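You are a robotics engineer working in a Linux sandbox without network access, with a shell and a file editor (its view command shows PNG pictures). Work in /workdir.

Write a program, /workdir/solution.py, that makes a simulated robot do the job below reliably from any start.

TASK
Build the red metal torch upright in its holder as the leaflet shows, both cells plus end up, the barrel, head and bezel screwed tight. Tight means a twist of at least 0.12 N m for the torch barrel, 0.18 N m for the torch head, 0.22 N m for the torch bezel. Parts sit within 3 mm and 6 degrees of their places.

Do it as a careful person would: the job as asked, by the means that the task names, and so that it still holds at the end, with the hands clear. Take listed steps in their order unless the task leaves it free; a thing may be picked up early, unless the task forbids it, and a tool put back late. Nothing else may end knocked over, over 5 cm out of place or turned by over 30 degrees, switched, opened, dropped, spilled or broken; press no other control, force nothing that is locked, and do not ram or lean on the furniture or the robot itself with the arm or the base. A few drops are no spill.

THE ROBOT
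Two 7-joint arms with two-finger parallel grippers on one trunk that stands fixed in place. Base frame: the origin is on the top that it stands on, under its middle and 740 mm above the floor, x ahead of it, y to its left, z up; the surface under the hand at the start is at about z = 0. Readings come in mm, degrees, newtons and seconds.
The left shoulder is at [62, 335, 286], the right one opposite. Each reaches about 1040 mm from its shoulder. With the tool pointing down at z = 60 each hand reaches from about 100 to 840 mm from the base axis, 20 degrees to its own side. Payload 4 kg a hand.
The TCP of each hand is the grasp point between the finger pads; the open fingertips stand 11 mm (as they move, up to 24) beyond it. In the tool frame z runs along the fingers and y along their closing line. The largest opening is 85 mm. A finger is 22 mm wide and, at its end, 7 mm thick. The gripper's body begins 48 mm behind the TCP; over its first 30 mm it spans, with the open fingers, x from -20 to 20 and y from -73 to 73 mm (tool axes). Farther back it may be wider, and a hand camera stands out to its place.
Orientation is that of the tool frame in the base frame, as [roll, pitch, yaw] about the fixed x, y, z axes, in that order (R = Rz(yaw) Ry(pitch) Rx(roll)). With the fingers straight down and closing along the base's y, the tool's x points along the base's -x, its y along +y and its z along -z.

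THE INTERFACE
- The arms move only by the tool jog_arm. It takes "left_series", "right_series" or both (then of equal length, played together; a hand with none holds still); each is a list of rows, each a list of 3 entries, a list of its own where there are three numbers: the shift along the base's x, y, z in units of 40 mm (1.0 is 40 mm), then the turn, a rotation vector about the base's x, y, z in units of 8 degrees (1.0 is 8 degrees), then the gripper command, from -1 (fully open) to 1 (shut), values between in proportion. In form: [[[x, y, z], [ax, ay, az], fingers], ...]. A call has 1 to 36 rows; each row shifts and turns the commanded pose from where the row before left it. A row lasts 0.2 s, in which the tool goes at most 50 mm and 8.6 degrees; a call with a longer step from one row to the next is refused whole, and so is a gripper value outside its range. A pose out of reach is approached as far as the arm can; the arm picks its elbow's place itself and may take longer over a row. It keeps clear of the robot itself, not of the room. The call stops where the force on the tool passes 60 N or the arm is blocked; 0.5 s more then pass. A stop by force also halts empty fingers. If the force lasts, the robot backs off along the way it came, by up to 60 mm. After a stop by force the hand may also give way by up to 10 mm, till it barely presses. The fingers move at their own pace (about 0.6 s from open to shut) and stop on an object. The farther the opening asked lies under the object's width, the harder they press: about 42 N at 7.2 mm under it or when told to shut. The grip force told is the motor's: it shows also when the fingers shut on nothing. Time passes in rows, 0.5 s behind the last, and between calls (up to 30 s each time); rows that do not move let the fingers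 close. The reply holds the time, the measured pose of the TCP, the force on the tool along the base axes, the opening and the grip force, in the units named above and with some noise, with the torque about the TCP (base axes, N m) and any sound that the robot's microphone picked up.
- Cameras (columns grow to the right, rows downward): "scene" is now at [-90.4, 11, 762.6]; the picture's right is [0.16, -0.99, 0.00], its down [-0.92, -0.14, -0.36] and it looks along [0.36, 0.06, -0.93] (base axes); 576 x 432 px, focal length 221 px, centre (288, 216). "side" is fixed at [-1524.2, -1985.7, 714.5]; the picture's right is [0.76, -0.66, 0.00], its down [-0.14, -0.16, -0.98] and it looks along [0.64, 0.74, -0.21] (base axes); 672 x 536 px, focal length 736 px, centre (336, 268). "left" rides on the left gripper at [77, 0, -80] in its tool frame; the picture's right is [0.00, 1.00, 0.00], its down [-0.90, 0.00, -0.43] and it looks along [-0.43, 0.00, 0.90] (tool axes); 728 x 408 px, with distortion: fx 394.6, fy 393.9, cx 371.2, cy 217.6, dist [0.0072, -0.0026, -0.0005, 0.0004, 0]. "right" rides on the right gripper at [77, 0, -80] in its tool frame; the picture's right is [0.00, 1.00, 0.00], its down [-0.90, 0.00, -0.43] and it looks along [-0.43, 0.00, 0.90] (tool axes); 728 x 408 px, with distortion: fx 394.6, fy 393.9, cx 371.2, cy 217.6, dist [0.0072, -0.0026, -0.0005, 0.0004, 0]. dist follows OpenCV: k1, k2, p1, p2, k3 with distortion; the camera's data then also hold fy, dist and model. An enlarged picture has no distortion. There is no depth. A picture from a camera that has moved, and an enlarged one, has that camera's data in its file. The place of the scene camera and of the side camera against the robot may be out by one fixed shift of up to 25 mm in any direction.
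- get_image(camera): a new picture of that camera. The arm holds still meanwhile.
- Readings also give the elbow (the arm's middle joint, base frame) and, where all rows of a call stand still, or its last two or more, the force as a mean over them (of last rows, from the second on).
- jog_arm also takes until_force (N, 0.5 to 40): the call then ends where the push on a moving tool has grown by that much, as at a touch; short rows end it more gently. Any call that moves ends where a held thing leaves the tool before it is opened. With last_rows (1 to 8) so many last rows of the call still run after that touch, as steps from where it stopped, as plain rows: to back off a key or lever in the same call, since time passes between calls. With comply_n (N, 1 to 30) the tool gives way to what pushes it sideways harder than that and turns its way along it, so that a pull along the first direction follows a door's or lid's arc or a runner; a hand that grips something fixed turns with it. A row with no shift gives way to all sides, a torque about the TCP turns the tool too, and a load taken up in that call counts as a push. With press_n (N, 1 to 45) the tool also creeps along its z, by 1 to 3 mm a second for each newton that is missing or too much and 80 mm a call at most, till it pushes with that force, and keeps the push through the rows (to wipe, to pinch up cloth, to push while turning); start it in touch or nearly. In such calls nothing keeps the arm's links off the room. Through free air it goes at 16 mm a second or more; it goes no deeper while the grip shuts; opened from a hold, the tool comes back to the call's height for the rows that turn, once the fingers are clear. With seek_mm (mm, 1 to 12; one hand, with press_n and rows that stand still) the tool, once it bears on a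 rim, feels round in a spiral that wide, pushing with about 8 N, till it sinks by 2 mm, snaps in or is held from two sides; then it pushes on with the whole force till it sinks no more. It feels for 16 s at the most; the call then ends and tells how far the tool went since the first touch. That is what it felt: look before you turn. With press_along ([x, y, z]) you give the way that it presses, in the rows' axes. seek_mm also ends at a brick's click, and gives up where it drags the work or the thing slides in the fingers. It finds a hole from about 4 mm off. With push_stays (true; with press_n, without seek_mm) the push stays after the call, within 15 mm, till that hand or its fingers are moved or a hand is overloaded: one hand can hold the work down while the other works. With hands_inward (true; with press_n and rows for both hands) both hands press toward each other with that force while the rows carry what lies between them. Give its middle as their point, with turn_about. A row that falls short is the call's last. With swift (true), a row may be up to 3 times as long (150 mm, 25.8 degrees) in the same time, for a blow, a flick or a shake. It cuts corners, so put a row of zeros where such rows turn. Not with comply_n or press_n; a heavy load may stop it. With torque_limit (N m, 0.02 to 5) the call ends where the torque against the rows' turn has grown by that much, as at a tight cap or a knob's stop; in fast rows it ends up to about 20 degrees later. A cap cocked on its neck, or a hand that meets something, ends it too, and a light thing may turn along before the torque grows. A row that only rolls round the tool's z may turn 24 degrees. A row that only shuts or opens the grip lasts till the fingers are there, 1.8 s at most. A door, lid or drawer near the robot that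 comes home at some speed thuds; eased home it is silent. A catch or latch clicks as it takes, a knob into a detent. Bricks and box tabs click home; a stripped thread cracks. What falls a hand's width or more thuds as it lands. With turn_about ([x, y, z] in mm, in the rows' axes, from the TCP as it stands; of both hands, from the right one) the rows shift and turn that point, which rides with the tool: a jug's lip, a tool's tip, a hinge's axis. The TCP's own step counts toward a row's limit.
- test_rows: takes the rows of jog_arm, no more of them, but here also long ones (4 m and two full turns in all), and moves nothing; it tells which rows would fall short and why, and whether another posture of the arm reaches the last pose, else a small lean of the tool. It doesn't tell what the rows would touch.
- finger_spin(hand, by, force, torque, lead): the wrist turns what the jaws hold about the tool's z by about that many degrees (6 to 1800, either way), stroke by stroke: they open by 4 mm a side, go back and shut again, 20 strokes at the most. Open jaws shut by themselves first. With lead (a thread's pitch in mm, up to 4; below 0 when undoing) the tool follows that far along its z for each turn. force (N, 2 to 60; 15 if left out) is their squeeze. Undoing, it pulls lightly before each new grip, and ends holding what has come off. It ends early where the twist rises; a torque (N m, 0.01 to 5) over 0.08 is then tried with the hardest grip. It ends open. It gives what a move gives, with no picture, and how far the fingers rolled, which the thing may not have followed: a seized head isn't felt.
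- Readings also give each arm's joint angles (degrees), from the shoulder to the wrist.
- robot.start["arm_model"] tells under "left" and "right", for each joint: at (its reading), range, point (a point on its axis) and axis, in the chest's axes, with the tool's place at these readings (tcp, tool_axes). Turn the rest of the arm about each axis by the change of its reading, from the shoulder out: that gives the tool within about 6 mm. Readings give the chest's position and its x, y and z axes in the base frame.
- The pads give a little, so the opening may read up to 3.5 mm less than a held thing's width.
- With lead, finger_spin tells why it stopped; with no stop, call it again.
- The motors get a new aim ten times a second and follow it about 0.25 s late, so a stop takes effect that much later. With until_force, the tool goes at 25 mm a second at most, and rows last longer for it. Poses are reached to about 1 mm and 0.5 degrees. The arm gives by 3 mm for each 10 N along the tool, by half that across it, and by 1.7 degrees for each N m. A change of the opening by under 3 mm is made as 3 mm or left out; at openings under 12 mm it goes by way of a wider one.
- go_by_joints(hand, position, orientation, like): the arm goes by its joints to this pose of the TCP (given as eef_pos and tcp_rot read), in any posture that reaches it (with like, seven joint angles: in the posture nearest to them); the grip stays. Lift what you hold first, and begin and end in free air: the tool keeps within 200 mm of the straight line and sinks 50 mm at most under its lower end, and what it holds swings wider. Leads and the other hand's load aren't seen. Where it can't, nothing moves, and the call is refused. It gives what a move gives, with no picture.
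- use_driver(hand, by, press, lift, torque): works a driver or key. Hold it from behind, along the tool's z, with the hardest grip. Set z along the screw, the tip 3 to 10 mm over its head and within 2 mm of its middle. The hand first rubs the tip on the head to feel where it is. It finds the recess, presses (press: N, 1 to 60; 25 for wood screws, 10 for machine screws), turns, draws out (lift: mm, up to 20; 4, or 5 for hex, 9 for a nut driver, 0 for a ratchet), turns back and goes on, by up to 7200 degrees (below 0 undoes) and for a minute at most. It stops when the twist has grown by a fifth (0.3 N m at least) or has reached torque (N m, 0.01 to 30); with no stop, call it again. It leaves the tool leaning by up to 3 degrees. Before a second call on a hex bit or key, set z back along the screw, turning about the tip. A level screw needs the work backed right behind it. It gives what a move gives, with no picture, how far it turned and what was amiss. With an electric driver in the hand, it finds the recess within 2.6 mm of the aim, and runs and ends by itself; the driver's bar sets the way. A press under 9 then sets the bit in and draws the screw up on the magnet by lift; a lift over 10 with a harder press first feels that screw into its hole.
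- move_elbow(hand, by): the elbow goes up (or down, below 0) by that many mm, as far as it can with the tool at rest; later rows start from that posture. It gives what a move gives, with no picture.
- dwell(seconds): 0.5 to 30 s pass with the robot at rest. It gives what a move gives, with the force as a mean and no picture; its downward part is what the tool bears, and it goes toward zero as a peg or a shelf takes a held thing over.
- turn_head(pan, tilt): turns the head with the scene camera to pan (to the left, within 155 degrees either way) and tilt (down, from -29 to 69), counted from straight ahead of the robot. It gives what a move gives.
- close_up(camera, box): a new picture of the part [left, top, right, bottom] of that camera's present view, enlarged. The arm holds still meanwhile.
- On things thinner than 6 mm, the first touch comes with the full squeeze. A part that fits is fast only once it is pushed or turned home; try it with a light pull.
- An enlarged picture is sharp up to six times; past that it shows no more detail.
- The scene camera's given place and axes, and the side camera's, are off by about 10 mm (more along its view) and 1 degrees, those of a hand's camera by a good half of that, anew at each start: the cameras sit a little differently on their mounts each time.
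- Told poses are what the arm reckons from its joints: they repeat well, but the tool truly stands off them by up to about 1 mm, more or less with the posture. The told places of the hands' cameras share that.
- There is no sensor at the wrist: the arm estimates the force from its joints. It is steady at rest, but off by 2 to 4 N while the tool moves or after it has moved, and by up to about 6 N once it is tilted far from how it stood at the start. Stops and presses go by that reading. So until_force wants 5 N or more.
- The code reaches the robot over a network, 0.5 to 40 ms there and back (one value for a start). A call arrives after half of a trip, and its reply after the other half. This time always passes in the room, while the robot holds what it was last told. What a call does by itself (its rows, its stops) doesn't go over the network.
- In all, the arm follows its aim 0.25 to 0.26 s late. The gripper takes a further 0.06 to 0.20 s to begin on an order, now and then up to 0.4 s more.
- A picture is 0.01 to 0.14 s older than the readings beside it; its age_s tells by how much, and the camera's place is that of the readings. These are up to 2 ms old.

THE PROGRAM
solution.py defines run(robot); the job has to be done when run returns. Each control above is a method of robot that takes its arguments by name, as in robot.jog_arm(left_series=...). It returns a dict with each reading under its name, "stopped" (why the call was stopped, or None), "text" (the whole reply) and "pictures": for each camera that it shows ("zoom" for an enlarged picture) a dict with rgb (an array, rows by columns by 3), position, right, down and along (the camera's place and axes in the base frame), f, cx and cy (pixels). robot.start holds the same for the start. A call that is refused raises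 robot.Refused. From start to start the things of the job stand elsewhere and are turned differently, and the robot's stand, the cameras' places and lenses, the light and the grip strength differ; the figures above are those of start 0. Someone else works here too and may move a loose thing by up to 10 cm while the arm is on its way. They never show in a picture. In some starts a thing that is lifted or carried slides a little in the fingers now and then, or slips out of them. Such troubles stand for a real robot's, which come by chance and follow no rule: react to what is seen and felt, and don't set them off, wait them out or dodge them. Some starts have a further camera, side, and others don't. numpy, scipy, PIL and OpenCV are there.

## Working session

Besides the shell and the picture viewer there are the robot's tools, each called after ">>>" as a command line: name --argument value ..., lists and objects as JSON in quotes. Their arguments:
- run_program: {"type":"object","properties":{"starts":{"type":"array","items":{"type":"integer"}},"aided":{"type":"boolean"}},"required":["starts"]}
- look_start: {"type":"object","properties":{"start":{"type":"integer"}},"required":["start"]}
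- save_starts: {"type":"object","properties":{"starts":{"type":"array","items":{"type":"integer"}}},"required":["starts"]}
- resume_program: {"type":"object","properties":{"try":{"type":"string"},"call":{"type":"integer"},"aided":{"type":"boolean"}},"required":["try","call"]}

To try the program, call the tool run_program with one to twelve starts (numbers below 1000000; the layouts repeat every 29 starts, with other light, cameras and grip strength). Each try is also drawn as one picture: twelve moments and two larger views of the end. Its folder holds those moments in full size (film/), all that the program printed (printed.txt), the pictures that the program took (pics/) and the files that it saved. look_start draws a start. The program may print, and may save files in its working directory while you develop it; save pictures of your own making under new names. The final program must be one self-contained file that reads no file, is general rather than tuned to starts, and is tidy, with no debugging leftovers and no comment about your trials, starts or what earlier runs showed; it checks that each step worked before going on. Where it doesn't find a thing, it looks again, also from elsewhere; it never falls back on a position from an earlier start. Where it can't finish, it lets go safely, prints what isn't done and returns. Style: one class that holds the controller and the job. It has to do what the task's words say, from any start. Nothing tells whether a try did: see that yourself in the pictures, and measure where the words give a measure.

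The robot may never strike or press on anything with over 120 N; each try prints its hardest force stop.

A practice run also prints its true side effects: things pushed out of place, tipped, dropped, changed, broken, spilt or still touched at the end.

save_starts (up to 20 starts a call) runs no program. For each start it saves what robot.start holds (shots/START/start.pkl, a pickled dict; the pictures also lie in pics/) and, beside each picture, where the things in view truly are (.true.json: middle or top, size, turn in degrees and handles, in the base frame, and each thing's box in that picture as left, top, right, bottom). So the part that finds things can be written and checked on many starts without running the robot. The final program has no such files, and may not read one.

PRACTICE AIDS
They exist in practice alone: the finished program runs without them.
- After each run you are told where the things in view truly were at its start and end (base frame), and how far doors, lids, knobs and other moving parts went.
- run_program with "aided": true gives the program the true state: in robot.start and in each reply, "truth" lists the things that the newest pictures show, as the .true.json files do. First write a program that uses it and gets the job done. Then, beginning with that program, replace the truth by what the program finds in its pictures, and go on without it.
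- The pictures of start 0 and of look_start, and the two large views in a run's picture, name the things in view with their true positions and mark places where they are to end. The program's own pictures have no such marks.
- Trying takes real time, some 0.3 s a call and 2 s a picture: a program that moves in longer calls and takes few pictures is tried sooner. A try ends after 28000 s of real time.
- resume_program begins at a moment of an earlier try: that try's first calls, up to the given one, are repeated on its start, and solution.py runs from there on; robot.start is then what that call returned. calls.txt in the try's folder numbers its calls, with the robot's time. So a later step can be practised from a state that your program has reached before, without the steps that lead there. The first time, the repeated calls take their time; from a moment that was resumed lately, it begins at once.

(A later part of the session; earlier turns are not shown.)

>>> run_program --starts '[105,106,107,109,111,112,113,115,119,123,124,128]' --aided true

```text
start 105: the program ran to its end; ended at 1188 s after 834 calls; force stops 0; side effects: none; picture: runs/032_start105/film.png
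truly, at the start (base frame, mm): tail cap middle [206.0, -116.0, 16.0], turned -161.0 degrees; round cell middle [120.0, 172.0, 25.0], turned 132.0 degrees; round cell middle [86.0, 232.0, 25.0], turned -63.0 degrees; led holder middle [93.0, 37.0, 7.0], turned 36.0 degrees; wide reflector middle [274.0, -366.0, 12.0], turned -166.0 degrees; round lens middle [98.0, -99.0, 5.0], turned -82.0 degrees; torch barrel middle [290.0, 227.0, 16.0], turned -61.0 degrees; torch head middle [294.0, -19.0, 21.0], turned 68.0 degrees; torch bezel middle [305.0, -184.0, 10.0], turned -139.0 degrees; leaflet middle [463.0, -47.0, 133.0], turned -88.0 degrees; lens carton middle [540.0, -370.0, 45.0], turned -93.0 degrees; reflector carton middle [535.0, 315.0, 60.0], turned -88.0 degrees; barrel peg middle [245.0, 130.0, 14.0], turned -90.0 degrees
truly, at the end (base frame, mm): tail cap middle [175.0, -20.0, 24.0], turned 153.0 degrees; round cell middle [175.0, -20.0, 64.0], turned -42.0 degrees; led holder middle [175.0, -19.0, 147.0], turned 3.0 degrees; wide reflector middle [175.0, -20.0, 169.0], turned 133.0 degrees; round lens middle [175.0, -20.0, 180.0], turned -73.0 degrees; torch barrel middle [175.0, -20.0, 88.0], turned 73.0 degrees; torch head middle [175.0, -20.0, 156.0], turned 67.0 degrees; torch bezel middle [175.0, -20.0, 178.0], turned 175.0 degrees
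The torch is built.

start 106: the program ran to its end; ended at 1389 s after 875 calls; force stops 0; side effects: none; picture: runs/032_start106/film.png
truly, at the start (base frame, mm): tail cap middle [89.0, -148.0, 16.0], turned -27.0 degrees; round cell middle [130.0, 118.0, 25.0], turned -53.0 degrees; round cell middle [243.0, 261.0, 25.0], turned -153.0 degrees; led holder middle [77.0, -228.0, 7.0], turned -6.0 degrees; wide reflector middle [275.0, -27.0, 12.0], turned -119.0 degrees; round lens middle [158.0, -338.0, 5.0], turned -83.0 degrees; torch barrel middle [213.0, 76.0, 16.0], turned 21.0 degrees; torch head middle [323.0, -148.0, 21.0], turned 36.0 degrees; torch bezel middle [294.0, -268.0, 10.0], turned 142.0 degrees; lens carton middle [540.0, -370.0, 45.0], turned -93.0 degrees; leaflet middle [509.0, -17.0, 133.0], turned -89.0 degrees; reflector carton middle [535.0, 315.0, 60.0], turned -88.0 degrees; barrel peg middle [246.0, 130.0, 14.0], turned -89.0 degrees
truly, at the end (base frame, mm): tail cap middle [175.0, -20.0, 24.0], turned -28.0 degrees; round cell middle [175.0, -20.0, 114.0], turned -56.0 degrees; round cell middle [175.0, -19.0, 64.0], turned -113.0 degrees; led holder middle [175.0, -20.0, 147.0], turned -20.0 degrees; wide reflector middle [175.0, -20.0, 169.0], turned -129.0 degrees; round lens middle [175.0, -20.0, 180.0], turned -112.0 degrees; torch barrel middle [175.0, -20.0, 88.0], turned 38.0 degrees; torch head middle [175.0, -20.0, 156.0], turned -22.0 degrees; torch bezel middle [175.0, -20.0, 178.0], turned 81.0 degrees
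The torch is built.

start 107: the program ran to its end; ended at 1341 s after 916 calls; force stops 0; side effects: none; picture: runs/032_start107/film.png
truly, at the start (base frame, mm): tail cap middle [43.0, -99.0, 16.0], turned 92.0 degrees; round cell middle [59.0, 185.0, 25.0], turned 131.0 degrees; round cell middle [236.0, 47.0, 25.0], turned 170.0 degrees; led holder middle [84.0, 130.0, 7.0], turned 5.0 degrees; wide reflector middle [299.0, -30.0, 12.0], turned 165.0 degrees; round lens middle [-59.0, -122.0, 5.0], turned 174.0 degrees; torch barrel middle [334.0, -102.0, 16.0], turned 89.0 degrees; torch head middle [-6.0, -254.0, 21.0], turned -106.0 degrees; torch bezel middle [280.0, -245.0, 10.0], turned 169.0 degrees; lens carton middle [490.0, -320.0, 45.0], turned -93.0 degrees; leaflet middle [466.0, 16.0, 133.0], turned -90.0 degrees; leaflet middle [444.0, -670.0, 133.0], turned -90.0 degrees; burnt module middle [195.0, -510.0, 20.0], turned -70.0 degrees; reflector carton middle [485.0, 365.0, 60.0], turned -88.0 degrees; barrel peg middle [195.0, 180.0, 14.0], turned -90.0 degrees; thumb nut middle [125.0, -623.0, 123.0], turned -90.0 degrees
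truly, at the end (base frame, mm): tail cap middle [125.0, 30.0, 24.0], turned 32.0 degrees; round cell middle [125.0, 29.0, 64.0], turned -162.0 degrees; led holder middle [124.0, 29.0, 147.0], turned 17.0 degrees; wide reflector middle [125.0, 30.0, 169.0], turned 165.0 degrees; round lens middle [125.0, 30.0, 180.0], turned -161.0 degrees; torch barrel middle [125.0, 30.0, 88.0], turned -72.0 degrees; torch head middle [125.0, 30.0, 156.0], turned 158.0 degrees; torch bezel middle [125.0, 30.0, 178.0], turned 164.0 degrees
The torch is built.

start 109: the program ran to its end; ended at 1289 s after 904 calls; force stops 0; side effects: none; picture: runs/032_start109/film.png
truly, at the start (base frame, mm): tail cap middle [106.0, -160.0, 16.0], turned 46.0 degrees; round cell middle [112.0, 131.0, 25.0], turned -170.0 degrees; round cell middle [140.0, 245.0, 25.0], turned 87.0 degrees; led holder middle [41.0, -180.0, 7.0], turned -82.0 degrees; wide reflector middle [173.0, -223.0, 12.0], turned -93.0 degrees; round lens middle [279.0, -4.0, 5.0], turned -169.0 degrees; torch barrel middle [312.0, -159.0, 16.0], turned -55.0 degrees; torch head middle [328.0, 144.0, 21.0], turned 90.0 degrees; torch bezel middle [206.0, -148.0, 10.0], turned 99.0 degrees; leaflet middle [503.0, -47.0, 133.0], turned -94.0 degrees; lens carton middle [540.0, -370.0, 45.0], turned -93.0 degrees; barrel peg middle [245.0, 130.0, 14.0], turned -90.0 degrees; leaflet middle [494.0, -720.0, 133.0], turned -90.0 degrees; thumb nut middle [175.0, -673.0, 123.0], turned -90.0 degrees; lantern hood middle [175.0, -720.0, 120.0], turned -90.0 degrees; reflector carton middle [535.0, 315.0, 60.0], turned -88.0 degrees
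truly, at the end (base frame, mm): tail cap middle [175.0, -20.0, 24.0], turned -28.0 degrees; round cell middle [176.0, -19.0, 64.0], turned 150.0 degrees; round cell middle [176.0, -20.0, 114.0], turned 16.0 degrees; led holder middle [174.0, -20.0, 147.0], turned -80.0 degrees; wide reflector middle [175.0, -20.0, 169.0], turned -108.0 degrees; round lens middle [175.0, -20.0, 180.0], turned -168.0 degrees; torch barrel middle [175.0, -20.0, 88.0], turned 105.0 degrees; torch head middle [175.0, -20.0, 156.0], turned 52.0 degrees; torch bezel middle [175.0, -20.0, 178.0], turned 70.0 degrees
The torch is built.

start 111: the program ran to its end; ended at 1298 s after 904 calls; force stops 0; side effects: none; picture: runs/032_start111/film.png
truly, at the start (base frame, mm): tail cap middle [205.0, 407.0, 16.0], turned 84.0 degrees; round cell middle [121.0, 270.0, 25.0], turned 129.0 degrees; round cell middle [282.0, 295.0, 25.0], turned -31.0 degrees; led holder middle [75.0, -97.0, 7.0], turned -74.0 degrees; wide reflector middle [21.0, -165.0, 12.0], turned 55.0 degrees; round lens middle [131.0, -194.0, 5.0], turned 27.0 degrees; torch barrel middle [270.0, 364.0, 16.0], turned -172.0 degrees; torch head middle [147.0, -64.0, 21.0], turned -16.0 degrees; torch bezel middle [305.0, -2.0, 10.0], turned 173.0 degrees; leaflet middle [472.0, 54.0, 133.0], turned -91.0 degrees; reflector carton middle [535.0, 415.0, 60.0], turned -88.0 degrees; barrel peg middle [245.0, 230.0, 14.0], turned -90.0 degrees; lens carton middle [540.0, -270.0, 45.0], turned -93.0 degrees
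truly, at the end (base frame, mm): tail cap middle [175.0, 80.0, 24.0], turned 152.0 degrees; round cell middle [176.0, 80.0, 114.0], turned -88.0 degrees; round cell middle [175.0, 80.0, 64.0], turned -83.0 degrees; led holder middle [174.0, 80.0, 147.0], turned -77.0 degrees; wide reflector middle [175.0, 80.0, 169.0], turned 56.0 degrees; round lens middle [175.0, 80.0, 180.0], turned 5.0 degrees; torch barrel middle [175.0, 80.0, 88.0], turned -42.0 degrees; torch head middle [175.0, 80.0, 156.0], turned -46.0 degrees; torch bezel middle [175.0, 80.0, 178.0], turned 115.0 degrees
The torch is built.

start 112: the program ran to its end; ended at 1261 s after 876 calls; force stops 0; side effects: none; picture: runs/032_start112/film.png
truly, at the start (base frame, mm): tail cap middle [169.0, 184.0, 16.0], turned 73.0 degrees; round cell middle [43.0, 176.0, 25.0], turned 69.0 degrees; round cell middle [337.0, 124.0, 25.0], turned -95.0 degrees; led holder middle [-6.0, -99.0, 7.0], turned 72.0 degrees; wide reflector middle [107.0, -124.0, 12.0], turned -137.0 degrees; round lens middle [341.0, 29.0, 5.0], turned -85.0 degrees; torch barrel middle [194.0, -51.0, 16.0], turned -93.0 degrees; torch head middle [274.0, 29.0, 21.0], turned 82.0 degrees; torch bezel middle [326.0, -123.0, 10.0], turned 149.0 degrees; reflector carton middle [535.0, 365.0, 60.0], turned -88.0 degrees; leaflet middle [500.0, 13.0, 133.0], turned -91.0 degrees; lens carton middle [540.0, -320.0, 45.0], turned -93.0 degrees; barrel peg middle [245.0, 180.0, 14.0], turned -90.0 degrees
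truly, at the end (base frame, mm): tail cap middle [175.0, 30.0, 24.0], turned 90.0 degrees; round cell middle [174.0, 30.0, 64.0], turned 67.0 degrees; round cell middle [175.0, 30.0, 114.0], turned -160.0 degrees; led holder middle [175.0, 30.0, 147.0], turned 177.0 degrees; wide reflector middle [175.0, 30.0, 169.0], turned -141.0 degrees; round lens middle [175.0, 30.0, 180.0], turned -129.0 degrees; torch barrel middle [175.0, 30.0, 88.0], turned -135.0 degrees; torch head middle [175.0, 30.0, 156.0], turned 54.0 degrees; torch bezel middle [175.0, 30.0, 178.0], turned 97.0 degrees
The torch is built.

start 113: the program ran to its end; ended at 2229 s after 1051 calls; force stops 0; side effects: none; picture: runs/032_start113/film.png
truly, at the start (base frame, mm): tail cap middle [30.0, 661.0, 16.0], turned 114.0 degrees; round cell middle [65.0, 589.0, 25.0], turned -96.0 degrees; led holder middle [61.0, 453.0, 7.0], turned 70.0 degrees; wide reflector middle [153.0, 54.0, 12.0], turned 103.0 degrees; round lens middle [289.0, 344.0, 5.0], turned -93.0 degrees; torch barrel middle [295.0, 428.0, 16.0], turned 156.0 degrees; torch head middle [325.0, 516.0, 21.0], turned -98.0 degrees; torch bezel middle [312.0, 175.0, 10.0], turned 35.0 degrees; leaflet middle [494.0, 380.0, 133.0], turned -90.0 degrees; lens carton middle [540.0, 30.0, 45.0], turned -93.0 degrees; barrel peg middle [245.0, 530.0, 14.0], turned -90.0 degrees; burnt module middle [245.0, -160.0, 20.0], turned -70.0 degrees; reflector carton middle [535.0, 715.0, 60.0], turned -88.0 degrees; thumb nut middle [175.0, -273.0, 123.0], turned -90.0 degrees; leaflet middle [494.0, -320.0, 133.0], turned -90.0 degrees
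truly, at the end (base frame, mm): tail cap middle [175.0, 380.0, 24.0], turned -90.0 degrees; round cell middle [175.0, 379.0, 64.0], turned 122.0 degrees; wide reflector middle [215.0, 10.0, 12.0], turned -40.0 degrees; round lens middle [199.0, 182.0, 5.0], turned -135.0 degrees; torch barrel middle [175.0, 380.0, 88.0], turned 38.0 degrees; torch head middle [175.0, 380.0, 156.0], turned -175.0 degrees; torch bezel middle [312.0, 175.0, 10.0], turned 35.0 degrees
Not done: fitting the reflector, fitting the lens, fitting the bezel

start 115: the program ran to its end; ended at 1229 s after 625 calls; force stops 0; side effects: none; picture: runs/032_start115/film.png
truly, at the start (base frame, mm): tail cap middle [171.0, 428.0, 16.0], turned -93.0 degrees; round cell middle [63.0, 236.0, 25.0], turned -6.0 degrees; round cell middle [285.0, 197.0, 25.0], turned 56.0 degrees; led holder middle [108.0, 154.0, 7.0], turned -172.0 degrees; wide reflector middle [144.0, -213.0, 12.0], turned 145.0 degrees; round lens middle [293.0, -44.0, 5.0], turned 51.0 degrees; torch barrel middle [198.0, 366.0, 16.0], turned -93.0 degrees; torch head middle [319.0, 34.0, 21.0], turned -13.0 degrees; torch bezel middle [198.0, -116.0, 10.0], turned 18.0 degrees; leaflet middle [488.0, 76.0, 133.0], turned -89.0 degrees; barrel peg middle [206.0, 225.0, 14.0], turned -119.0 degrees; reflector carton middle [535.0, 415.0, 60.0], turned -88.0 degrees
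truly, at the end (base frame, mm): tail cap middle [175.0, 80.0, 24.0], turned -91.0 degrees; round cell middle [9.0, 274.0, 25.0], turned -9.0 degrees; round cell middle [175.0, 79.0, 64.0], turned 40.0 degrees; led holder middle [311.0, -103.0, 7.0], turned -173.0 degrees; wide reflector middle [144.0, -213.0, 12.0], turned 145.0 degrees; round lens middle [293.0, -44.0, 5.0], turned 51.0 degrees; torch barrel middle [175.0, 80.0, 88.0], turned -71.0 degrees; torch head middle [319.0, 34.0, 21.0], turned -13.0 degrees; torch bezel middle [198.0, -116.0, 10.0], turned 18.0 degrees
Not done: fitting the cell, fitting the led, fitting the head, fitting the reflector, fitting the lens, fitting the bezel

start 119: the program ran to its end; ended at 1267 s after 860 calls; force stops 0; side effects: none; picture: runs/032_start119/film.png
truly, at the start (base frame, mm): tail cap middle [80.0, -142.0, 16.0], turned 57.0 degrees; round cell middle [189.0, 254.0, 25.0], turned 74.0 degrees; round cell middle [250.0, 229.0, 25.0], turned 103.0 degrees; led holder middle [139.0, -113.0, 7.0], turned 178.0 degrees; wide reflector middle [300.0, -182.0, 12.0], turned -171.0 degrees; round lens middle [13.0, -182.0, 5.0], turned -101.0 degrees; torch barrel middle [160.0, 102.0, 66.0], turned -112.0 degrees; torch head middle [357.0, -278.0, 21.0], turned -152.0 degrees; torch bezel middle [272.0, 17.0, 10.0], turned -53.0 degrees; reflector carton middle [535.0, 315.0, 60.0], turned -88.0 degrees; leaflet middle [467.0, -14.0, 133.0], turned -90.0 degrees; lens carton middle [540.0, -370.0, 45.0], turned -93.0 degrees; barrel peg middle [160.0, 102.0, 14.0], turned -112.0 degrees
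truly, at the end (base frame, mm): tail cap middle [175.0, -20.0, 24.0], turned 92.0 degrees; round cell middle [175.0, -20.0, 64.0], turned 21.0 degrees; led holder middle [175.0, -20.0, 147.0], turned -175.0 degrees; wide reflector middle [175.0, -20.0, 169.0], turned 158.0 degrees; round lens middle [175.0, -20.0, 180.0], turned -93.0 degrees; torch barrel middle [175.0, -20.0, 88.0], turned -106.0 degrees; torch head middle [175.0, -20.0, 156.0], turned 136.0 degrees; torch bezel middle [175.0, -20.0, 178.0], turned -61.0 degrees
The torch is built.

start 123: the program ran to its end; ended at 1393 s after 927 calls; force stops 0; side effects: none; picture: runs/032_start123/film.png
truly, at the start (base frame, mm): tail cap middle [353.0, 213.0, 16.0], turned 31.0 degrees; round cell middle [135.0, 233.0, 25.0], turned -115.0 degrees; round cell middle [238.0, 326.0, 25.0], turned 47.0 degrees; led holder middle [52.0, 80.0, 7.0], turned 154.0 degrees; wide reflector middle [291.0, -248.0, 12.0], turned 132.0 degrees; round lens middle [371.0, -249.0, 5.0], turned -83.0 degrees; torch barrel middle [185.0, 405.0, 16.0], turned -155.0 degrees; torch head middle [277.0, -148.0, 21.0], turned 42.0 degrees; torch bezel middle [260.0, 30.0, 10.0], turned 144.0 degrees; leaflet middle [509.0, 66.0, 133.0], turned -87.0 degrees; reflector carton middle [535.0, 415.0, 60.0], turned -88.0 degrees; barrel peg middle [245.0, 230.0, 14.0], turned -90.0 degrees; lens carton middle [540.0, -270.0, 45.0], turned -93.0 degrees
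truly, at the end (base frame, mm): tail cap middle [175.0, 80.0, 24.0], turned 31.0 degrees; round cell middle [175.0, 80.0, 114.0], turned -112.0 degrees; round cell middle [175.0, 81.0, 64.0], turned 82.0 degrees; led holder middle [175.0, 81.0, 147.0], turned 156.0 degrees; wide reflector middle [175.0, 80.0, 169.0], turned 97.0 degrees; round lens middle [175.0, 80.0, 180.0], turned -41.0 degrees; torch barrel middle [175.0, 80.0, 88.0], turned -114.0 degrees; torch head middle [175.0, 80.0, 156.0], turned -5.0 degrees; torch bezel middle [175.0, 80.0, 178.0], turned 110.0 degrees
The torch is built.

start 124: the program ran to its end; ended at 1428 s after 991 calls; force stops 0; side effects: none; picture: runs/032_start124/film.png
truly, at the start (base frame, mm): tail cap middle [288.0, 632.0, 16.0], turned 35.0 degrees; round cell middle [29.0, 619.0, 25.0], turned 24.0 degrees; round cell middle [284.0, 433.0, 25.0], turned 63.0 degrees; led holder middle [55.0, 231.0, 7.0], turned 172.0 degrees; wide reflector middle [63.0, 122.0, 12.0], turned 23.0 degrees; round lens middle [153.0, 255.0, 5.0], turned -1.0 degrees; torch barrel middle [332.0, 296.0, 16.0], turned 40.0 degrees; torch head middle [253.0, 242.0, 21.0], turned -117.0 degrees; torch bezel middle [246.0, 126.0, 10.0], turned 123.0 degrees; leaflet middle [481.0, 357.0, 133.0], turned -80.0 degrees; lens carton middle [540.0, 30.0, 45.0], turned -93.0 degrees; reflector carton middle [535.0, 715.0, 60.0], turned -88.0 degrees; barrel peg middle [245.0, 530.0, 14.0], turned -90.0 degrees; burnt module middle [245.0, -160.0, 20.0], turned -70.0 degrees; thumb nut middle [175.0, -273.0, 123.0], turned -90.0 degrees; leaflet middle [494.0, -320.0, 133.0], turned -90.0 degrees
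truly, at the end (base frame, mm): tail cap middle [175.0, 380.0, 24.0], turned -92.0 degrees; round cell middle [176.0, 380.0, 114.0], turned -45.0 degrees; round cell middle [176.0, 380.0, 64.0], turned 80.0 degrees; led holder middle [175.0, 380.0, 147.0], turned 166.0 degrees; wide reflector middle [175.0, 380.0, 169.0], turned -26.0 degrees; round lens middle [175.0, 380.0, 180.0], turned -37.0 degrees; torch barrel middle [175.0, 380.0, 88.0], turned -142.0 degrees; torch head middle [175.0, 380.0, 156.0], turned -120.0 degrees; torch bezel middle [175.0, 380.0, 178.0], turned 145.0 degrees
The torch is built.

start 128: the program ran to its end; ended at 1616 s after 1063 calls; force stops 0; side effects: none; picture: runs/032_start128/film.png
truly, at the start (base frame, mm): tail cap middle [47.0, 639.0, 16.0], turned 26.0 degrees; round cell middle [117.0, 660.0, 25.0], turned -104.0 degrees; led holder middle [40.0, 104.0, 7.0], turned 110.0 degrees; wide reflector middle [158.0, 120.0, 12.0], turned -166.0 degrees; round lens middle [130.0, 204.0, 5.0], turned -157.0 degrees; torch barrel middle [264.0, 196.0, 16.0], turned 164.0 degrees; torch head middle [294.0, 400.0, 21.0], turned -168.0 degrees; torch bezel middle [221.0, 35.0, 10.0], turned -28.0 degrees; reflector carton middle [535.0, 715.0, 60.0], turned -88.0 degrees; leaflet middle [458.0, 377.0, 133.0], turned -86.0 degrees; lens carton middle [540.0, 30.0, 45.0], turned -93.0 degrees; barrel peg middle [245.0, 530.0, 14.0], turned -90.0 degrees; burnt module middle [245.0, -160.0, 20.0], turned -70.0 degrees; thumb nut middle [175.0, -273.0, 123.0], turned -90.0 degrees; leaflet middle [494.0, -320.0, 133.0], turned -90.0 degrees; lantern hood middle [175.0, -320.0, 120.0], turned -90.0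 degrees
truly, at the end (base frame, mm): tail cap middle [175.0, 380.0, 24.0], turned -91.0 degrees; round cell middle [175.0, 380.0, 114.0], turned 177.0 degrees; led holder middle [175.0, 380.0, 147.0], turned 56.0 degrees; wide reflector middle [175.0, 380.0, 169.0], turned -76.0 degrees; round lens middle [175.0, 380.0, 180.0], turned 100.0 degrees; torch barrel middle [175.0, 380.0, 88.0], turned -59.0 degrees; torch head middle [175.0, 380.0, 156.0], turned 151.0 degrees; torch bezel middle [175.0, 380.0, 178.0], turned 45.0 degrees
The torch is built.
```

```bash
cd /workdir/runs; for s in 105 106 107 109 111 112 119 123 124 128; do echo == $s; grep "PRINT\|!!\|sought\|levelled\|Traceback" 032_start$s/log.txt | grep -v "torque grew" | cut -c1-170; done
```

```text
== 105
== 106
[102 251] PRINT there is less room round the barrel than it seemed [([213.0, 76.0], -7.0, 21.0, 90)]
[121 322] PRINT there is less room round the barrel than it seemed [([213.0, 76.0], -7.0, 21.0, 90)]
[141 390] PRINT there is less room round the barrel than it seemed [([213.0, 76.0], -7.0, 21.0, 90)]
[217 557] sought (None, ["left joints allow a turn about the tool's z of: [260.0, -210.0]", 'the left tool went since the first touch: [-1.7, -0.8, -1.0]']) [174.91 -22.0
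== 107
[80 220] !! go_by_joints ['stopped (left hand): the held thing left the tool; the commanded pose is now the measured one']
[80 220] PRINT the left arm was stopped: stopped (left hand): the held thing left the tool; the commanded pose is now the measured one 
[80 220] PRINT the left arm was stopped: stopped (left hand): the held thing left the tool; the commanded pose is now the measured one 
[522 849] !! jog_arm ['stopped in row 3 (right hand): it sank and bears again, or is held from two sides; the commanded pose is now the measured one']
[522 849] sought ('stopped in row 3 (right hand): it sank and bears again, or is held from two sides; the commanded pose is now the measured one', ["right joints allow a 
== 109
[77 213] !! go_by_joints ['stopped (left hand): the held thing left the tool; the commanded pose is now the measured one']
[77 213] PRINT the left arm was stopped: stopped (left hand): the held thing left the tool; the commanded pose is now the measured one 
[77 213] PRINT the left arm was stopped: stopped (left hand): the held thing left the tool; the commanded pose is now the measured one 
[723 1055] PRINT the bezel has slid in the fingers [([219.0, 4.0], 217.0, 85.0, 0)]
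== 111
[40 86] PRINT go_by_joints was refused: it found no way there; nothing moved 
[101 240] !! jog_arm ['stopped in row 3 (right hand): it sank and bears again, or is held from two sides; the commanded pose is now the measured one']
[101 240] sought ('stopped in row 3 (right hand): it sank and bears again, or is held from two sides; the commanded pose is now the measured one', ["right joints allow a 
[398 680] sought (None, ["right joints allow a turn about the tool's z of: [140.0, -320.0]", 'the right tool went since the first touch: [-0.3, 2.6, -0.3]']) [174.52  85.
[403 684] PRINT the cell does not go into its place [([179.0, 82.0], 157.0, 138.0, 3), ([175.0, 80.0], 39.0, -85.0, 0)]
[446 746] !! jog_arm ['stopped in row 3 (right hand): it sank and bears again, or is held from two sides; the commanded pose is now the measured one']
[446 746] sought ('stopped in row 3 (right hand): it sank and bears again, or is held from two sides; the commanded pose is now the measured one', ["right joints allow a 
[759 1116] !! jog_arm ['stopped in row 3 (left hand): it sank and bears again, or is held from two sides; the commanded pose is now the measured one']
[759 1116] sought ('stopped in row 3 (left hand): it sank and bears again, or is held from two sides; the commanded pose is now the measured one', ["left joints allow a t
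== 112
[357 603] PRINT the cell has moved [([174.0, 30.0], 39.0, 66.0, 0), ([339.0, 222.0], 0.0, -139.0, 0)]
== 119
[347 558] !! jog_arm ['stopped in row 5 (left hand): the held thing left the tool; the commanded pose is now the measured one']
[349 560] PRINT the led has slipped out of the fingers [([139.0, -113.0], 0.0, 179.0, 0)]
[401 654] sought (None, ["left joints allow a turn about the tool's z of: [200.0, -270.0]", 'the left tool went since the first touch: [-1.8, 1.0, 0.2]']) [172.62 -18.79 
[636 935] !! jog_arm ['stopped in row 1 (left hand): the held thing left the tool; the commanded pose is now the measured one']
[636 935] PRINT the left hand was stopped on its way 
== 123
[97 237] PRINT the cap has slid in the fingers [([176.0, 82.0], 25.0, 29.0, 0)]
== 124
[356 668] PRINT go_by_joints was refused: it found no way there; nothing moved 
[392 712] PRINT go_by_joints was refused: it found no way there; nothing moved 
[528 899] PRINT the arm has no room left to turn the head [([175.0, 380.0], 138.0, 151.0, 0)]
[580 972] PRINT the arm has no room left to turn the head [([175.0, 380.0], 135.0, -78.0, 0)]
[793 1210] PRINT the arm has no room left to turn the bezel [([175.0, 380.0], 171.0, -65.0, 0)]
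[815 1235] PRINT the arm has no room left to turn the bezel [([175.0, 380.0], 171.0, 175.0, 0)]
[838 1259] PRINT the arm has no room left to turn the bezel [([175.0, 380.0], 170.0, 56.0, 0)]
[875 1309] PRINT the arm has no room left to turn the bezel [([175.0, 380.0], 169.0, 56.0, 0)]
[897 1334] PRINT the arm has no room left to turn the bezel [([175.0, 380.0], 168.0, -64.0, 0)]
[920 1358] PRINT the arm has no room left to turn the bezel [([175.0, 380.0], 168.0, -173.0, 0)]
== 128
[133 351] !! jog_arm ['stopped in row 5 (right hand): the held thing left the tool; the commanded pose is now the measured one']
[134 351] PRINT the barrel has slipped out of the fingers [([266.0, 201.0], -4.0, 78.0, 90)]
[209 513] !! jog_arm ['stopped in row 5 (left hand): the held thing left the tool; the commanded pose is now the measured one']
[211 514] PRINT the barrel has slipped out of the fingers [([232.0, 214.0], 0.0, -56.0, 0)]
[633 1092] PRINT the arm has no room left to turn the head [([175.0, 380.0], 137.0, -68.0, 0)]
[663 1130] PRINT the arm has no room left to turn the head [([175.0, 380.0], 136.0, 51.0, 0)]
[824 1308] !! go_by_joints ['heard: thud', 'stopped (left hand): the held thing left the tool; the commanded pose is now the measured one']
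[824 1308] PRINT the left arm was stopped: stopped (left hand): the held thing left the tool; the commanded pose is now the measured one 
[824 1308] PRINT the left arm was stopped: stopped (left hand): the held thing left the tool; the commanded pose is now the measured one 
```

```bash
cd /workdir/runs; for s in 113 115; do echo == $s; grep "PRINT\|!!\|sought\|levelled\|Traceback\|plan\|study\|set down" 032_start$s/log.txt | grep -v "torque grew" | cut -c1-200; done
```

```text
== 113
[68 177] plan cap left 24 17.53 67.64 seat
[84 229] !! jog_arm ['stopped in row 5 (left hand): the held thing left the tool; the commanded pose is now the measured one']
[85 229] PRINT the cap has slipped out of the fingers [([17.0, 653.0], 0.0, 116.0, 0)]
[96 254]    study cap [ 16.91 652.26  -1.48] [-0.61  1.33 -1.48] lean 0.4 fit 0.85 like 1.38 [([17.0, 653.0], 0.0, 116.0, 0)]
[96 254] plan cap left 24 17.53 77.05 seat
[111 276] !! jog_arm ['stopped in row 6 (left hand): the held thing left the tool; the commanded pose is now the measured one']
[113 276] PRINT the cap has slipped out of the fingers [([95.0, 599.0], 0.0, 54.0, 90)]
[125 300]    study cap [108.57 589.41  14.29] [-1.23 -3.22 -1.71] lean 90.2 fit 0.57 like 0.88 [([95.0, 599.0], 0.0, 54.0, 90)]
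[133 361]    study cell [ 65.15 587.83  -0.26] [ 0.33  0.85 -0.26] lean 0.1 fit 0.82 like 1.59 [([65.0, 589.0], 0.0, -96.0, 0), ([179.0, 597.0], 0.0, 70.0, 0)]
[160 399] set down cell [248.09  87.78  -0.21] p [247.7  87.7  63.3] F [2.  0.5 1.6] T [-0.06  0.35 -0.01] w 25.7 g 42.0
[162 401] plan cap left 55.18 18.60 58.73 [200. 184.  -0.]
[183 440] !! go_by_joints ['stopped (left hand): the held thing left the tool; the commanded pose is now the measured one']
[183 440] PRINT the left arm was stopped: stopped (left hand): the held thing left the tool; the commanded pose is now the measured one 
[183 440] PRINT the left arm was stopped: stopped (left hand): the held thing left the tool; the commanded pose is now the measured one 
[197 465]    study cap [145.46 212.13  13.92] [-0.9   0.85 -2.08] lean 89.6 fit 0.71 like 0.58 [([145.0, 228.0], -8.0, 0.0, 90)]
[197 465] plan cap right 104.60 18.60 79.64 [205.28 205.28  15.65]
[227 546] set down cap [205.38 205.78  13.49] p [214.  214.5  29.3] F [0.8 0.8 4.8] T [-0.28  0.3  -0.02] w 36.7 g 41.9
[237 561]    study cap [226.36 223.95  17.13] [21.08 18.67  1.48] lean 81.5 fit 0.19 like -0.12 [([215.0, 215.0], -8.0, -44.0, 90)]
[256 609]    study cap [203.7  203.44  14.6 ] [-3.72  4.05 -1.4 ] lean 89.3 fit 0.68 like 0.31 [([215.0, 215.0], -8.0, -44.0, 90)]
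[256 609] plan cap left -39.30 18.60 69.83 [200. 184.  -0.]
[282 666] set down cap [199.4  183.6   -0.94] p [194.3 174.4  30.5] F [1.1 0.1 2.2] T [-0.21  0.29  0.15] w 36.7 g 42.0
[284 668] plan cap right 24 17.53 63.17 seat
[335 746]    study barrel [318.7  479.99  15.5 ] [-2.51  2.11 -1.  ] lean 89.7 fit 0.78 like 1.80 [([295.0, 428.0], -7.0, 156.0, 90)]
[335 746] plan barrel right -54.67 69.60 48.12 [200. 184.  -0.]
[362 808] PRINT the barrel has slid in the fingers [([198.0, 185.0], 53.0, -22.0, 0)]
[369 822] set down barrel [184.17 184.25  -1.26] p [172.1 181.2  76.9] F [ 0.3 -0.2  2.2] T [-0.27 -0.17 -0.02] w 32.1 g 41.5
[371 824] plan barrel left 24 88.03 70.09 seat
[555 1054] plan cell left 24 41.03 60.40 seat
[589 1097] plan cell left 24 41.03 52.19 seat
[622 1135] plan led left 36 7.44 71.85 seat
[657 1171] plan head left 24 23.03 52.70 seat
[734 1268] PRINT the arm has no room left to turn the head [([175.0, 380.0], 138.0, 101.0, 0)]
[847 1398] plan reflector left 24 20.03 62.23 seat
[865 1418] !! go_by_joints ['stopped (left hand): the held thing left the tool; the commanded pose is now the measured one']
[865 1418] PRINT the left arm was stopped: stopped (left hand): the held thing left the tool; the commanded pose is now the measured one 
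[865 1418] PRINT the left arm was stopped: stopped (left hand): the held thing left the tool; the commanded pose is now the measured one 
[879 1446]    study reflector [215.16   9.28  22.16] [-0.37 -0.25 -0.84] lean 179.6 fit 0.88 like 0.67 [([215.0, 10.0], 0.0, -40.0, 180)]
[888 1498]    study lens [289.95 343.05  -0.24] [ 0.39 -1.61 -0.24] lean 0.1 fit 0.97 like 2.06 [([289.0, 344.0], 0.0, -93.0, 0)]
[916 1546] set down lens [200.26 183.93   0.05] p [200.2 183.9  26.3] F [ 1.8 -1.7  1.1] T [ 0.06  0.21 -0.02] w 43.2 g 24.4
[919 1548] PRINT no hand can take the reflector to its place [([215.0, 10.0], 0.0, -40.0, 180)]
[928 1592]    study reflector [214.2   10.27  22.64] [-0.96  0.99  0.48] lean 178.7 fit 0.83 like 0.23 [([215.0, 10.0], 0.0, -40.0, 180)]
[929 1592] PRINT no hand can take the reflector to its place [([215.0, 10.0], 0.0, -40.0, 180)]
[937 1645]    study reflector [213.78  10.73  22.6 ] [-0.42  0.46 -0.04] lean 179.9 fit 0.82 like 0.27 [([215.0, 10.0], 0.0, -40.0, 180)]
[938 1645] PRINT no hand can take the reflector to its place [([215.0, 10.0], 0.0, -40.0, 180)]
[945 1696]    study reflector [213.76  11.08  22.93] [-0.02  0.34  0.33] lean 179.3 fit 0.80 like 0.31 [([215.0, 10.0], 0.0, -40.0, 180)]
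[946 1696] PRINT no hand can take the reflector to its place [([215.0, 10.0], 0.0, -40.0, 180)]
[956 1747]    study reflector [214.07   9.98  22.54] [ 0.31 -1.09 -0.39] lean 179.1 fit 0.81 like 0.26 [([215.0, 10.0], 0.0, -40.0, 180)]
[957 1747] PRINT no hand can take the reflector to its place [([215.0, 10.0], 0.0, -40.0, 180)]
[968 1801]    study reflector [214.53  10.95  22.29] [ 0.46  0.96 -0.25] lean 179.3 fit 0.86 like 0.48 [([215.0, 10.0], 0.0, -40.0, 180)]
[969 1801] PRINT no hand can take the reflector to its place [([215.0, 10.0], 0.0, -40.0, 180)]
[977 1849]    study reflector [214.05  10.85  22.59] [-0.48 -0.1   0.3 ] lean 179.7 fit 0.85 like 0.58 [([215.0, 10.0], 0.0, -40.0, 180)]
[978 1849] PRINT no hand can take the reflector to its place [([215.0, 10.0], 0.0, -40.0, 180)]
[987 1899]    study reflector [214.6   11.08  23.04] [0.55 0.24 0.45] lean 178.9 fit 0.84 like 0.32 [([215.0, 10.0], 0.0, -40.0, 180)]
[988 1899] PRINT no hand can take the reflector to its place [([215.0, 10.0], 0.0, -40.0, 180)]
[997 1950]    study reflector [213.3   10.1   22.28] [-1.3  -0.98 -0.76] lean 179.6 fit 0.65 like 0.25 [([215.0, 10.0], 0.0, -40.0, 180)]
[998 1950] PRINT no hand can take the reflector to its place [([215.0, 10.0], 0.0, -40.0, 180)]
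[1007 1998]    study reflector [214.74  10.86  22.36] [1.44 0.76 0.08] lean 179.3 fit 0.82 like 0.59 [([215.0, 10.0], 0.0, -40.0, 180)]
[1008 1998] PRINT no hand can take the reflector to its place [([215.0, 10.0], 0.0, -40.0, 180)]
[1016 2048]    study reflector [213.72  10.7   22.6 ] [-1.03 -0.17  0.25] lean 179.7 fit 0.80 like 0.42 [([215.0, 10.0], 0.0, -40.0, 180)]
[1017 2048] PRINT no hand can take the reflector to its place [([215.0, 10.0], 0.0, -40.0, 180)]
[1027 2097]    study reflector [214.36  11.66  22.71] [0.64 0.96 0.11] lean 179.1 fit 0.89 like 0.55 [([215.0, 10.0], 0.0, -40.0, 180)]
[1028 2097] PRINT no hand can take the reflector to its place [([215.0, 10.0], 0.0, -40.0, 180)]
[1036 2142]    study reflector [214.16  10.27  22.43] [-0.2  -1.38 -0.28] lean 179.2 fit 0.84 like 0.54 [([215.0, 10.0], 0.0, -40.0, 180)]
[1037 2142] PRINT no hand can take the reflector to its place [([215.0, 10.0], 0.0, -40.0, 180)]
[1046 2189]    study reflector [214.55  10.81  22.28] [ 0.38  0.54 -0.15] lean 179.3 fit 0.89 like 0.53 [([215.0, 10.0], 0.0, -40.0, 180)]
[1047 2189] PRINT no hand can take the reflector to its place [([215.0, 10.0], 0.0, -40.0, 180)]
== 115
[65 173] plan cap right 36 18.44 84.79 seat
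[96 241] PRINT the cap has slid in the fingers [([173.0, 78.0], 34.0, -30.0, 1)]
[104 257] set down cap [88.53 87.7   0.16] p [96.6 92.3 41.6] F [ 0.7 -0.1  0.9] T [ 0.1   0.13 -0.15] w 31.9 g 23.6
[106 259] plan cap right 24 17.53 42.73 seat
[148 313]    study barrel [139.42 369.27  15.04] [-2.81 -3.95 -1.46] lean 89.7 fit 0.73 like 1.79 [([198.0, 366.0], -7.0, -93.0, 90)]
[148 313] plan barrel right 69.67 46.40 107.89 [280. 120.  -0.]
[154 334] PRINT there is less room round the barrel than it seemed [([198.0, 366.0], -7.0, -93.0, 90)]
[154 334] plan barrel left -69.67 87.00 112.18 [280. 120.  -0.]
[186 404] set down barrel [279.93 120.05  -0.77] p [273.5 109.2  90.8] F [-0.8  1.4  3. ] T [-0.15  0.27  0.06] w 32.5 g 23.7
[188 406] plan barrel right 0 86.00 9.99 seat
[363 634] plan cell right 36 41.94 77.86 seat
[373 646] PRINT the cell has moved [([9.0, 274.0], 0.0, -9.0, 0), ([285.0, 197.0], 0.0, 56.0, 0)]
[382 664]    study cell [ 54.81 235.48   2.62] [-7.05  0.64  2.62] lean 1.2 fit 0.03 like -2.37 [([9.0, 274.0], 0.0, -9.0, 0), ([285.0, 197.0], 0.0, 56.0, 0)]
[382 664] plan cell right 0 39.00 9.37 seat
[425 724]    study cell [177.23  80.51  94.03] [2.12 1.97 5.03] lean 0.9 fit 0.21 like -1.15 [([9.0, 274.0], 0.0, -9.0, 0), ([175.0, 79.0], 39.0, 40.0, 0)]
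[452 771]    study cell [  8.72 273.56  -0.88] [-2.48  2.   -0.88] lean 0.3 fit 0.80 like 1.63 [([9.0, 274.0], 0.0, -9.0, 0), ([175.0, 79.0], 39.0, 40.0, 0)]
[461 799]    study led [107.39 152.88   0.95] [-1.82 -1.44  0.95] lean 0.5 fit 0.97 like 1.29 [([108.0, 154.0], 0.0, -172.0, 0)]
[487 832] set down led [ 311.76 -104.04    1.7 ] p [ 311.8 -104.    30.5] F [-0.2  0.1  0.4] T [ 0.04  0.2  -0.05] w 28.7 g 23.6
[490 834] PRINT no hand can take the cell to its place [([9.0, 274.0], 0.0, -9.0, 0), ([175.0, 79.0], 39.0, 40.0, 0)]
[499 864]    study cell [  9.11 273.26  -0.35] [ 0.38 -0.3   0.53] lean 0.2 fit 0.72 like 1.49 [([9.0, 274.0], 0.0, -9.0, 0), ([175.0, 79.0], 39.0, 40.0, 0)]
[500 864] PRINT no hand can take the cell to its place [([9.0, 274.0], 0.0, -9.0, 0), ([175.0, 79.0], 39.0, 40.0, 0)]
[510 897]    study cell [  8.8  273.53  -0.78] [-0.3   0.27 -0.43] lean 0.3 fit 0.77 like 1.56 [([9.0, 274.0], 0.0, -9.0, 0), ([175.0, 79.0], 39.0, 40.0, 0)]
[511 897] PRINT no hand can take the cell to its place [([9.0, 274.0], 0.0, -9.0, 0), ([175.0, 79.0], 39.0, 40.0, 0)]
[524 935]    study cell [  9.42 273.23  -0.43] [ 0.62 -0.3   0.34] lean 0.3 fit 0.76 like 1.63 [([9.0, 274.0], 0.0, -9.0, 0), ([175.0, 79.0], 39.0, 40.0, 0)]
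[525 935] PRINT no hand can take the cell to its place [([9.0, 274.0], 0.0, -9.0, 0), ([175.0, 79.0], 39.0, 40.0, 0)]
[533 968]    study cell [  9.6  273.43  -0.73] [ 0.18  0.2  -0.3 ] lean 0.5 fit 0.75 like 1.52 [([9.0, 274.0], 0.0, -9.0, 0), ([175.0, 79.0], 39.0, 40.0, 0)]
[534 968] PRINT no hand can take the cell to its place [([9.0, 274.0], 0.0, -9.0, 0), ([175.0, 79.0], 39.0, 40.0, 0)]
[544 996]    study cell [  9.12 273.3    0.08] [-0.48 -0.13  0.81] lean 0.2 fit 0.71 like 1.60 [([9.0, 274.0], 0.0, -9.0, 0), ([175.0, 79.0], 39.0, 40.0, 0)]
[545 996] PRINT no hand can take the cell to its place [([9.0, 274.0], 0.0, -9.0, 0), ([175.0, 79.0], 39.0, 40.0, 0)]
[556 1032]    study cell [  8.76 273.54  -1.05] [-0.36  0.24 -1.12] lean 0.3 fit 0.81 like 1.68 [([9.0, 274.0], 0.0, -9.0, 0), ([175.0, 79.0], 39.0, 40.0, 0)]
[557 1032] PRINT no hand can take the cell to its place [([9.0, 274.0], 0.0, -9.0, 0), ([175.0, 79.0], 39.0, 40.0, 0)]
[569 1062]    study cell [  9.07 273.34  -0.69] [ 0.32 -0.2   0.36] lean 0.2 fit 0.76 like 1.55 [([9.0, 274.0], 0.0, -9.0, 0), ([175.0, 79.0], 39.0, 40.0, 0)]
[570 1062] PRINT no hand can take the cell to its place [([9.0, 274.0], 0.0, -9.0, 0), ([175.0, 79.0], 39.0, 40.0, 0)]
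[578 1090]    study cell [  9.24 273.37  -0.75] [ 0.17  0.03 -0.06] lean 0.3 fit 0.80 like 1.57 [([9.0, 274.0], 0.0, -9.0, 0), ([175.0, 79.0], 39.0, 40.0, 0)]
[579 1090] PRINT no hand can take the cell to its place [([9.0, 274.0], 0.0, -9.0, 0), ([175.0, 79.0], 39.0, 40.0, 0)]
[589 1123]    study cell [  9.48 273.61  -0.41] [0.24 0.24 0.33] lean 0.5 fit 0.73 like 1.58 [([9.0, 274.0], 0.0, -9.0, 0), ([175.0, 79.0], 39.0, 40.0, 0)]
[590 1123] PRINT no hand can take the cell to its place [([9.0, 274.0], 0.0, -9.0, 0), ([175.0, 79.0], 39.0, 40.0, 0)]
[599 1154]    study cell [  8.94 273.93  -0.68] [-0.54  0.32 -0.27] lean 0.6 fit 0.76 like 1.64 [([9.0, 274.0], 0.0, -9.0, 0), ([175.0, 79.0], 39.0, 40.0, 0)]
[600 1154] PRINT no hand can take the cell to its place [([9.0, 274.0], 0.0, -9.0, 0), ([175.0, 79.0], 39.0, 40.0, 0)]
[607 1179]    study cell [  9.05 273.43  -0.54] [ 0.11 -0.5   0.13] lean 0.3 fit 0.72 like 1.64 [([9.0, 274.0], 0.0, -9.0, 0), ([175.0, 79.0], 39.0, 40.0, 0)]
[608 1179] PRINT no hand can take the cell to its place [([9.0, 274.0], 0.0, -9.0, 0), ([175.0, 79.0], 39.0, 40.0, 0)]
[619 1209]    study cell [  9.01 273.49  -0.77] [-0.04  0.06 -0.23] lean 0.4 fit 0.76 like 1.66 [([9.0, 274.0], 0.0, -9.0, 0), ([175.0, 79.0], 39.0, 40.0, 0)]
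[620 1209] PRINT no hand can take the cell to its place [([9.0, 274.0], 0.0, -9.0, 0), ([175.0, 79.0], 39.0, 40.0, 0)]
```

View /workdir/runs/032_start115/film.png

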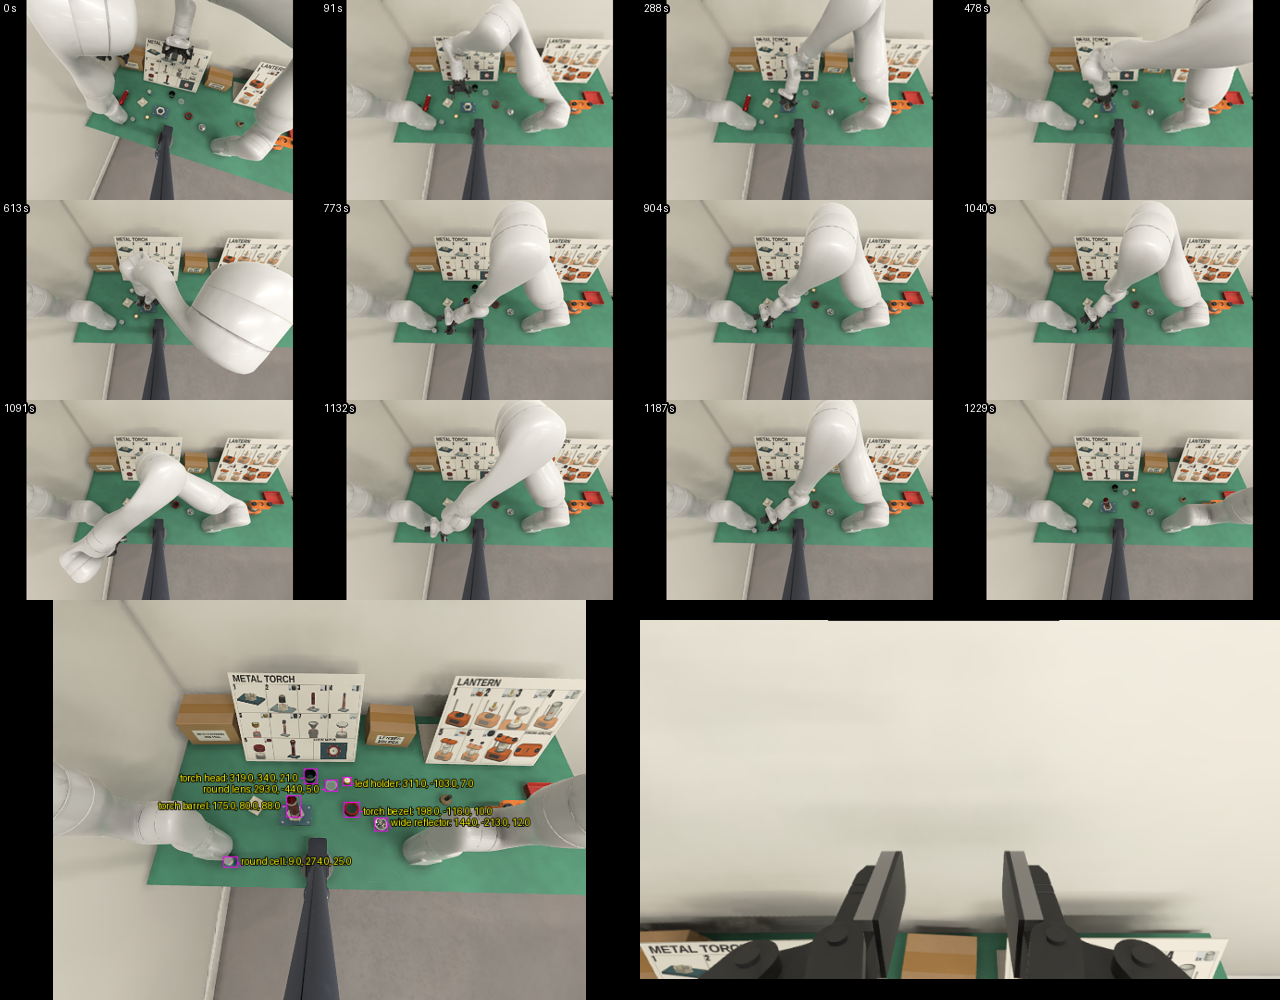

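```bash
cd /workdir; sed -n 60,200p dev/lib.py; ls runs/032_start115 | grep cp_ | tr '\n' ' '; ls runs/032_start113 | grep cp_ | tr '\n' ' '
```

```text
    for t in found:
        P,_=edges(t,p); uv=project(p,P@t.R.T+t.at)
        for u in uv[::3]: cv2.circle(im,tuple(int(a) for a in u),0,(255,0,255),-1)
        u=project(p,on_axis(t,1)); cv2.putText(im,'%s %.1f %d'%(t.name,t.fit,t.score/100),(int(u[0])+10,int(u[1])-16),0,.4,(255,255,0))
    return im
def job(s):
    j=TorchJob(Record(start=geo.start(s))); j.stood=np.vstack([j.robot_balls(h) for h in HANDS]+[[*MAST[2][:3],70]]); j.views=views(s); return j
def plan_view(j,T=()):
    H=((j.bulk<=-CELL)*(np.arange(j.bulk.shape[2])+1)).max(2)*8
    im=cv2.applyColorMap(np.uint8(H*.9),cv2.COLORMAP_JET)[:,:,::-1].copy(); im[H==0]=(30,90,60)
    for l in j.leaflets: im[leaflet_distance(BENCH+UP,l)<0]=200
    im[cylinder_distance(BENCH+UP*5,j.fixed)<0]=0
    im[cylinder_distance(BENCH+UP*6,j.solids())<0]=(255,255,0)
    px=lambda p:(int((p[1]+1000)/4),int((p[0]+360)/4))
    cv2.rectangle(im,px(j.room[0]),px(j.room[1]),(255,0,255)); return im[::-1,::-1].copy()
import zlib, base64
def rd(*a): return ''
def load_cp(f):
    g={}; exec(open(f).read(),g); d,extra,calls=pickle.loads(zlib.decompress(base64.b64decode(g['CHECKPOINT'])))
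    j=TorchJob.__new__(TorchJob); vars(j).update(d); j.robot=None; j.views=[]
    j.bulk=np.float32(ndimage.distance_transform_edt(~j.bulk,(CELL,CELL,2*CELL)))-CELL
    return j
def kept(run,ks=None,size=300,cols=5,name=None):
    ims=[]
    for f in sorted(glob.glob(glob.glob('/workdir/runs/%s*'%run)[0]+'/k*.pkl')):
        k=int(f[-7:-4]); p,T,c,tag=pickle.load(open(f,'rb'))
        if (ks is None or c in ks) and (name is None or T[0].name==name):
            im=overlay(p,T,size=size,others=tag); cv2.putText(im,'k%d call %d'%(k,c),(3,30),0,.5,(255,255,0)); ims.append(im)
    hcat(ims,'/tmp/a.png',min(cols,len(ims)))
def kload(run,call):
    for f in sorted(glob.glob(glob.glob('/workdir/runs/%s*'%run)[0]+'/k*.pkl')):
        p,T,c,tag=pickle.load(open(f,'rb'))
        if c==call: return p,T[0],tag
_idx={}
def kget(run,call):
    d=glob.glob('/workdir/runs/%s*'%run)[0]; fs=sorted(glob.glob(d+'/k*.pkl'),key=lambda f:int(f.split('/k')[-1][:-4]))
    lo,hi=0,len(fs)-1
    while lo<hi:
        mid=(lo+hi)//2
        if pickle.load(open(fs[mid],'rb'))[2]<call: lo=mid+1
        else: hi=mid
    p,T,c,tag=pickle.load(open(fs[lo],'rb')); return p,T[0],tag
def kshow(items,size=300,cols=4):
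    ims=[]
    for run,call in items:
        p,t,tag=kget(run,call); im=overlay(p,[t],size=size,others=tag); cv2.putText(im,'%s@%d'%(run[-2:],call),(3,30),0,.5,(255,255,0)); ims.append(im)
    hcat(ims,'/tmp/a.png',cols)
cp_139.txt cp_154.txt cp_188.txt cp_226.txt cp_363.txt cp_373.txt cp_417.txt cp_489.txt cp_490.txt cp_500.txt cp_511.txt cp_525.txt cp_534.txt cp_545.txt cp_557.txt cp_570.txt cp_579.txt cp_590.txt cp_600.txt cp_608.txt cp_620.txt cp_65.txt cp_96.txt cp_1008.txt cp_1017.txt cp_1028.txt cp_1037.txt cp_1047.txt cp_113.txt cp_162.txt cp_183.txt cp_229.txt cp_284.txt cp_321.txt cp_362.txt cp_410.txt cp_555.txt cp_589.txt cp_622.txt cp_657.txt cp_68.txt cp_690.txt cp_734.txt cp_847.txt cp_85.txt cp_865.txt cp_918.txt cp_919.txt cp_929.txt cp_938.txt cp_946.txt cp_957.txt cp_969.txt cp_978.txt cp_988.txt cp_998.txt # notes (dev)
```

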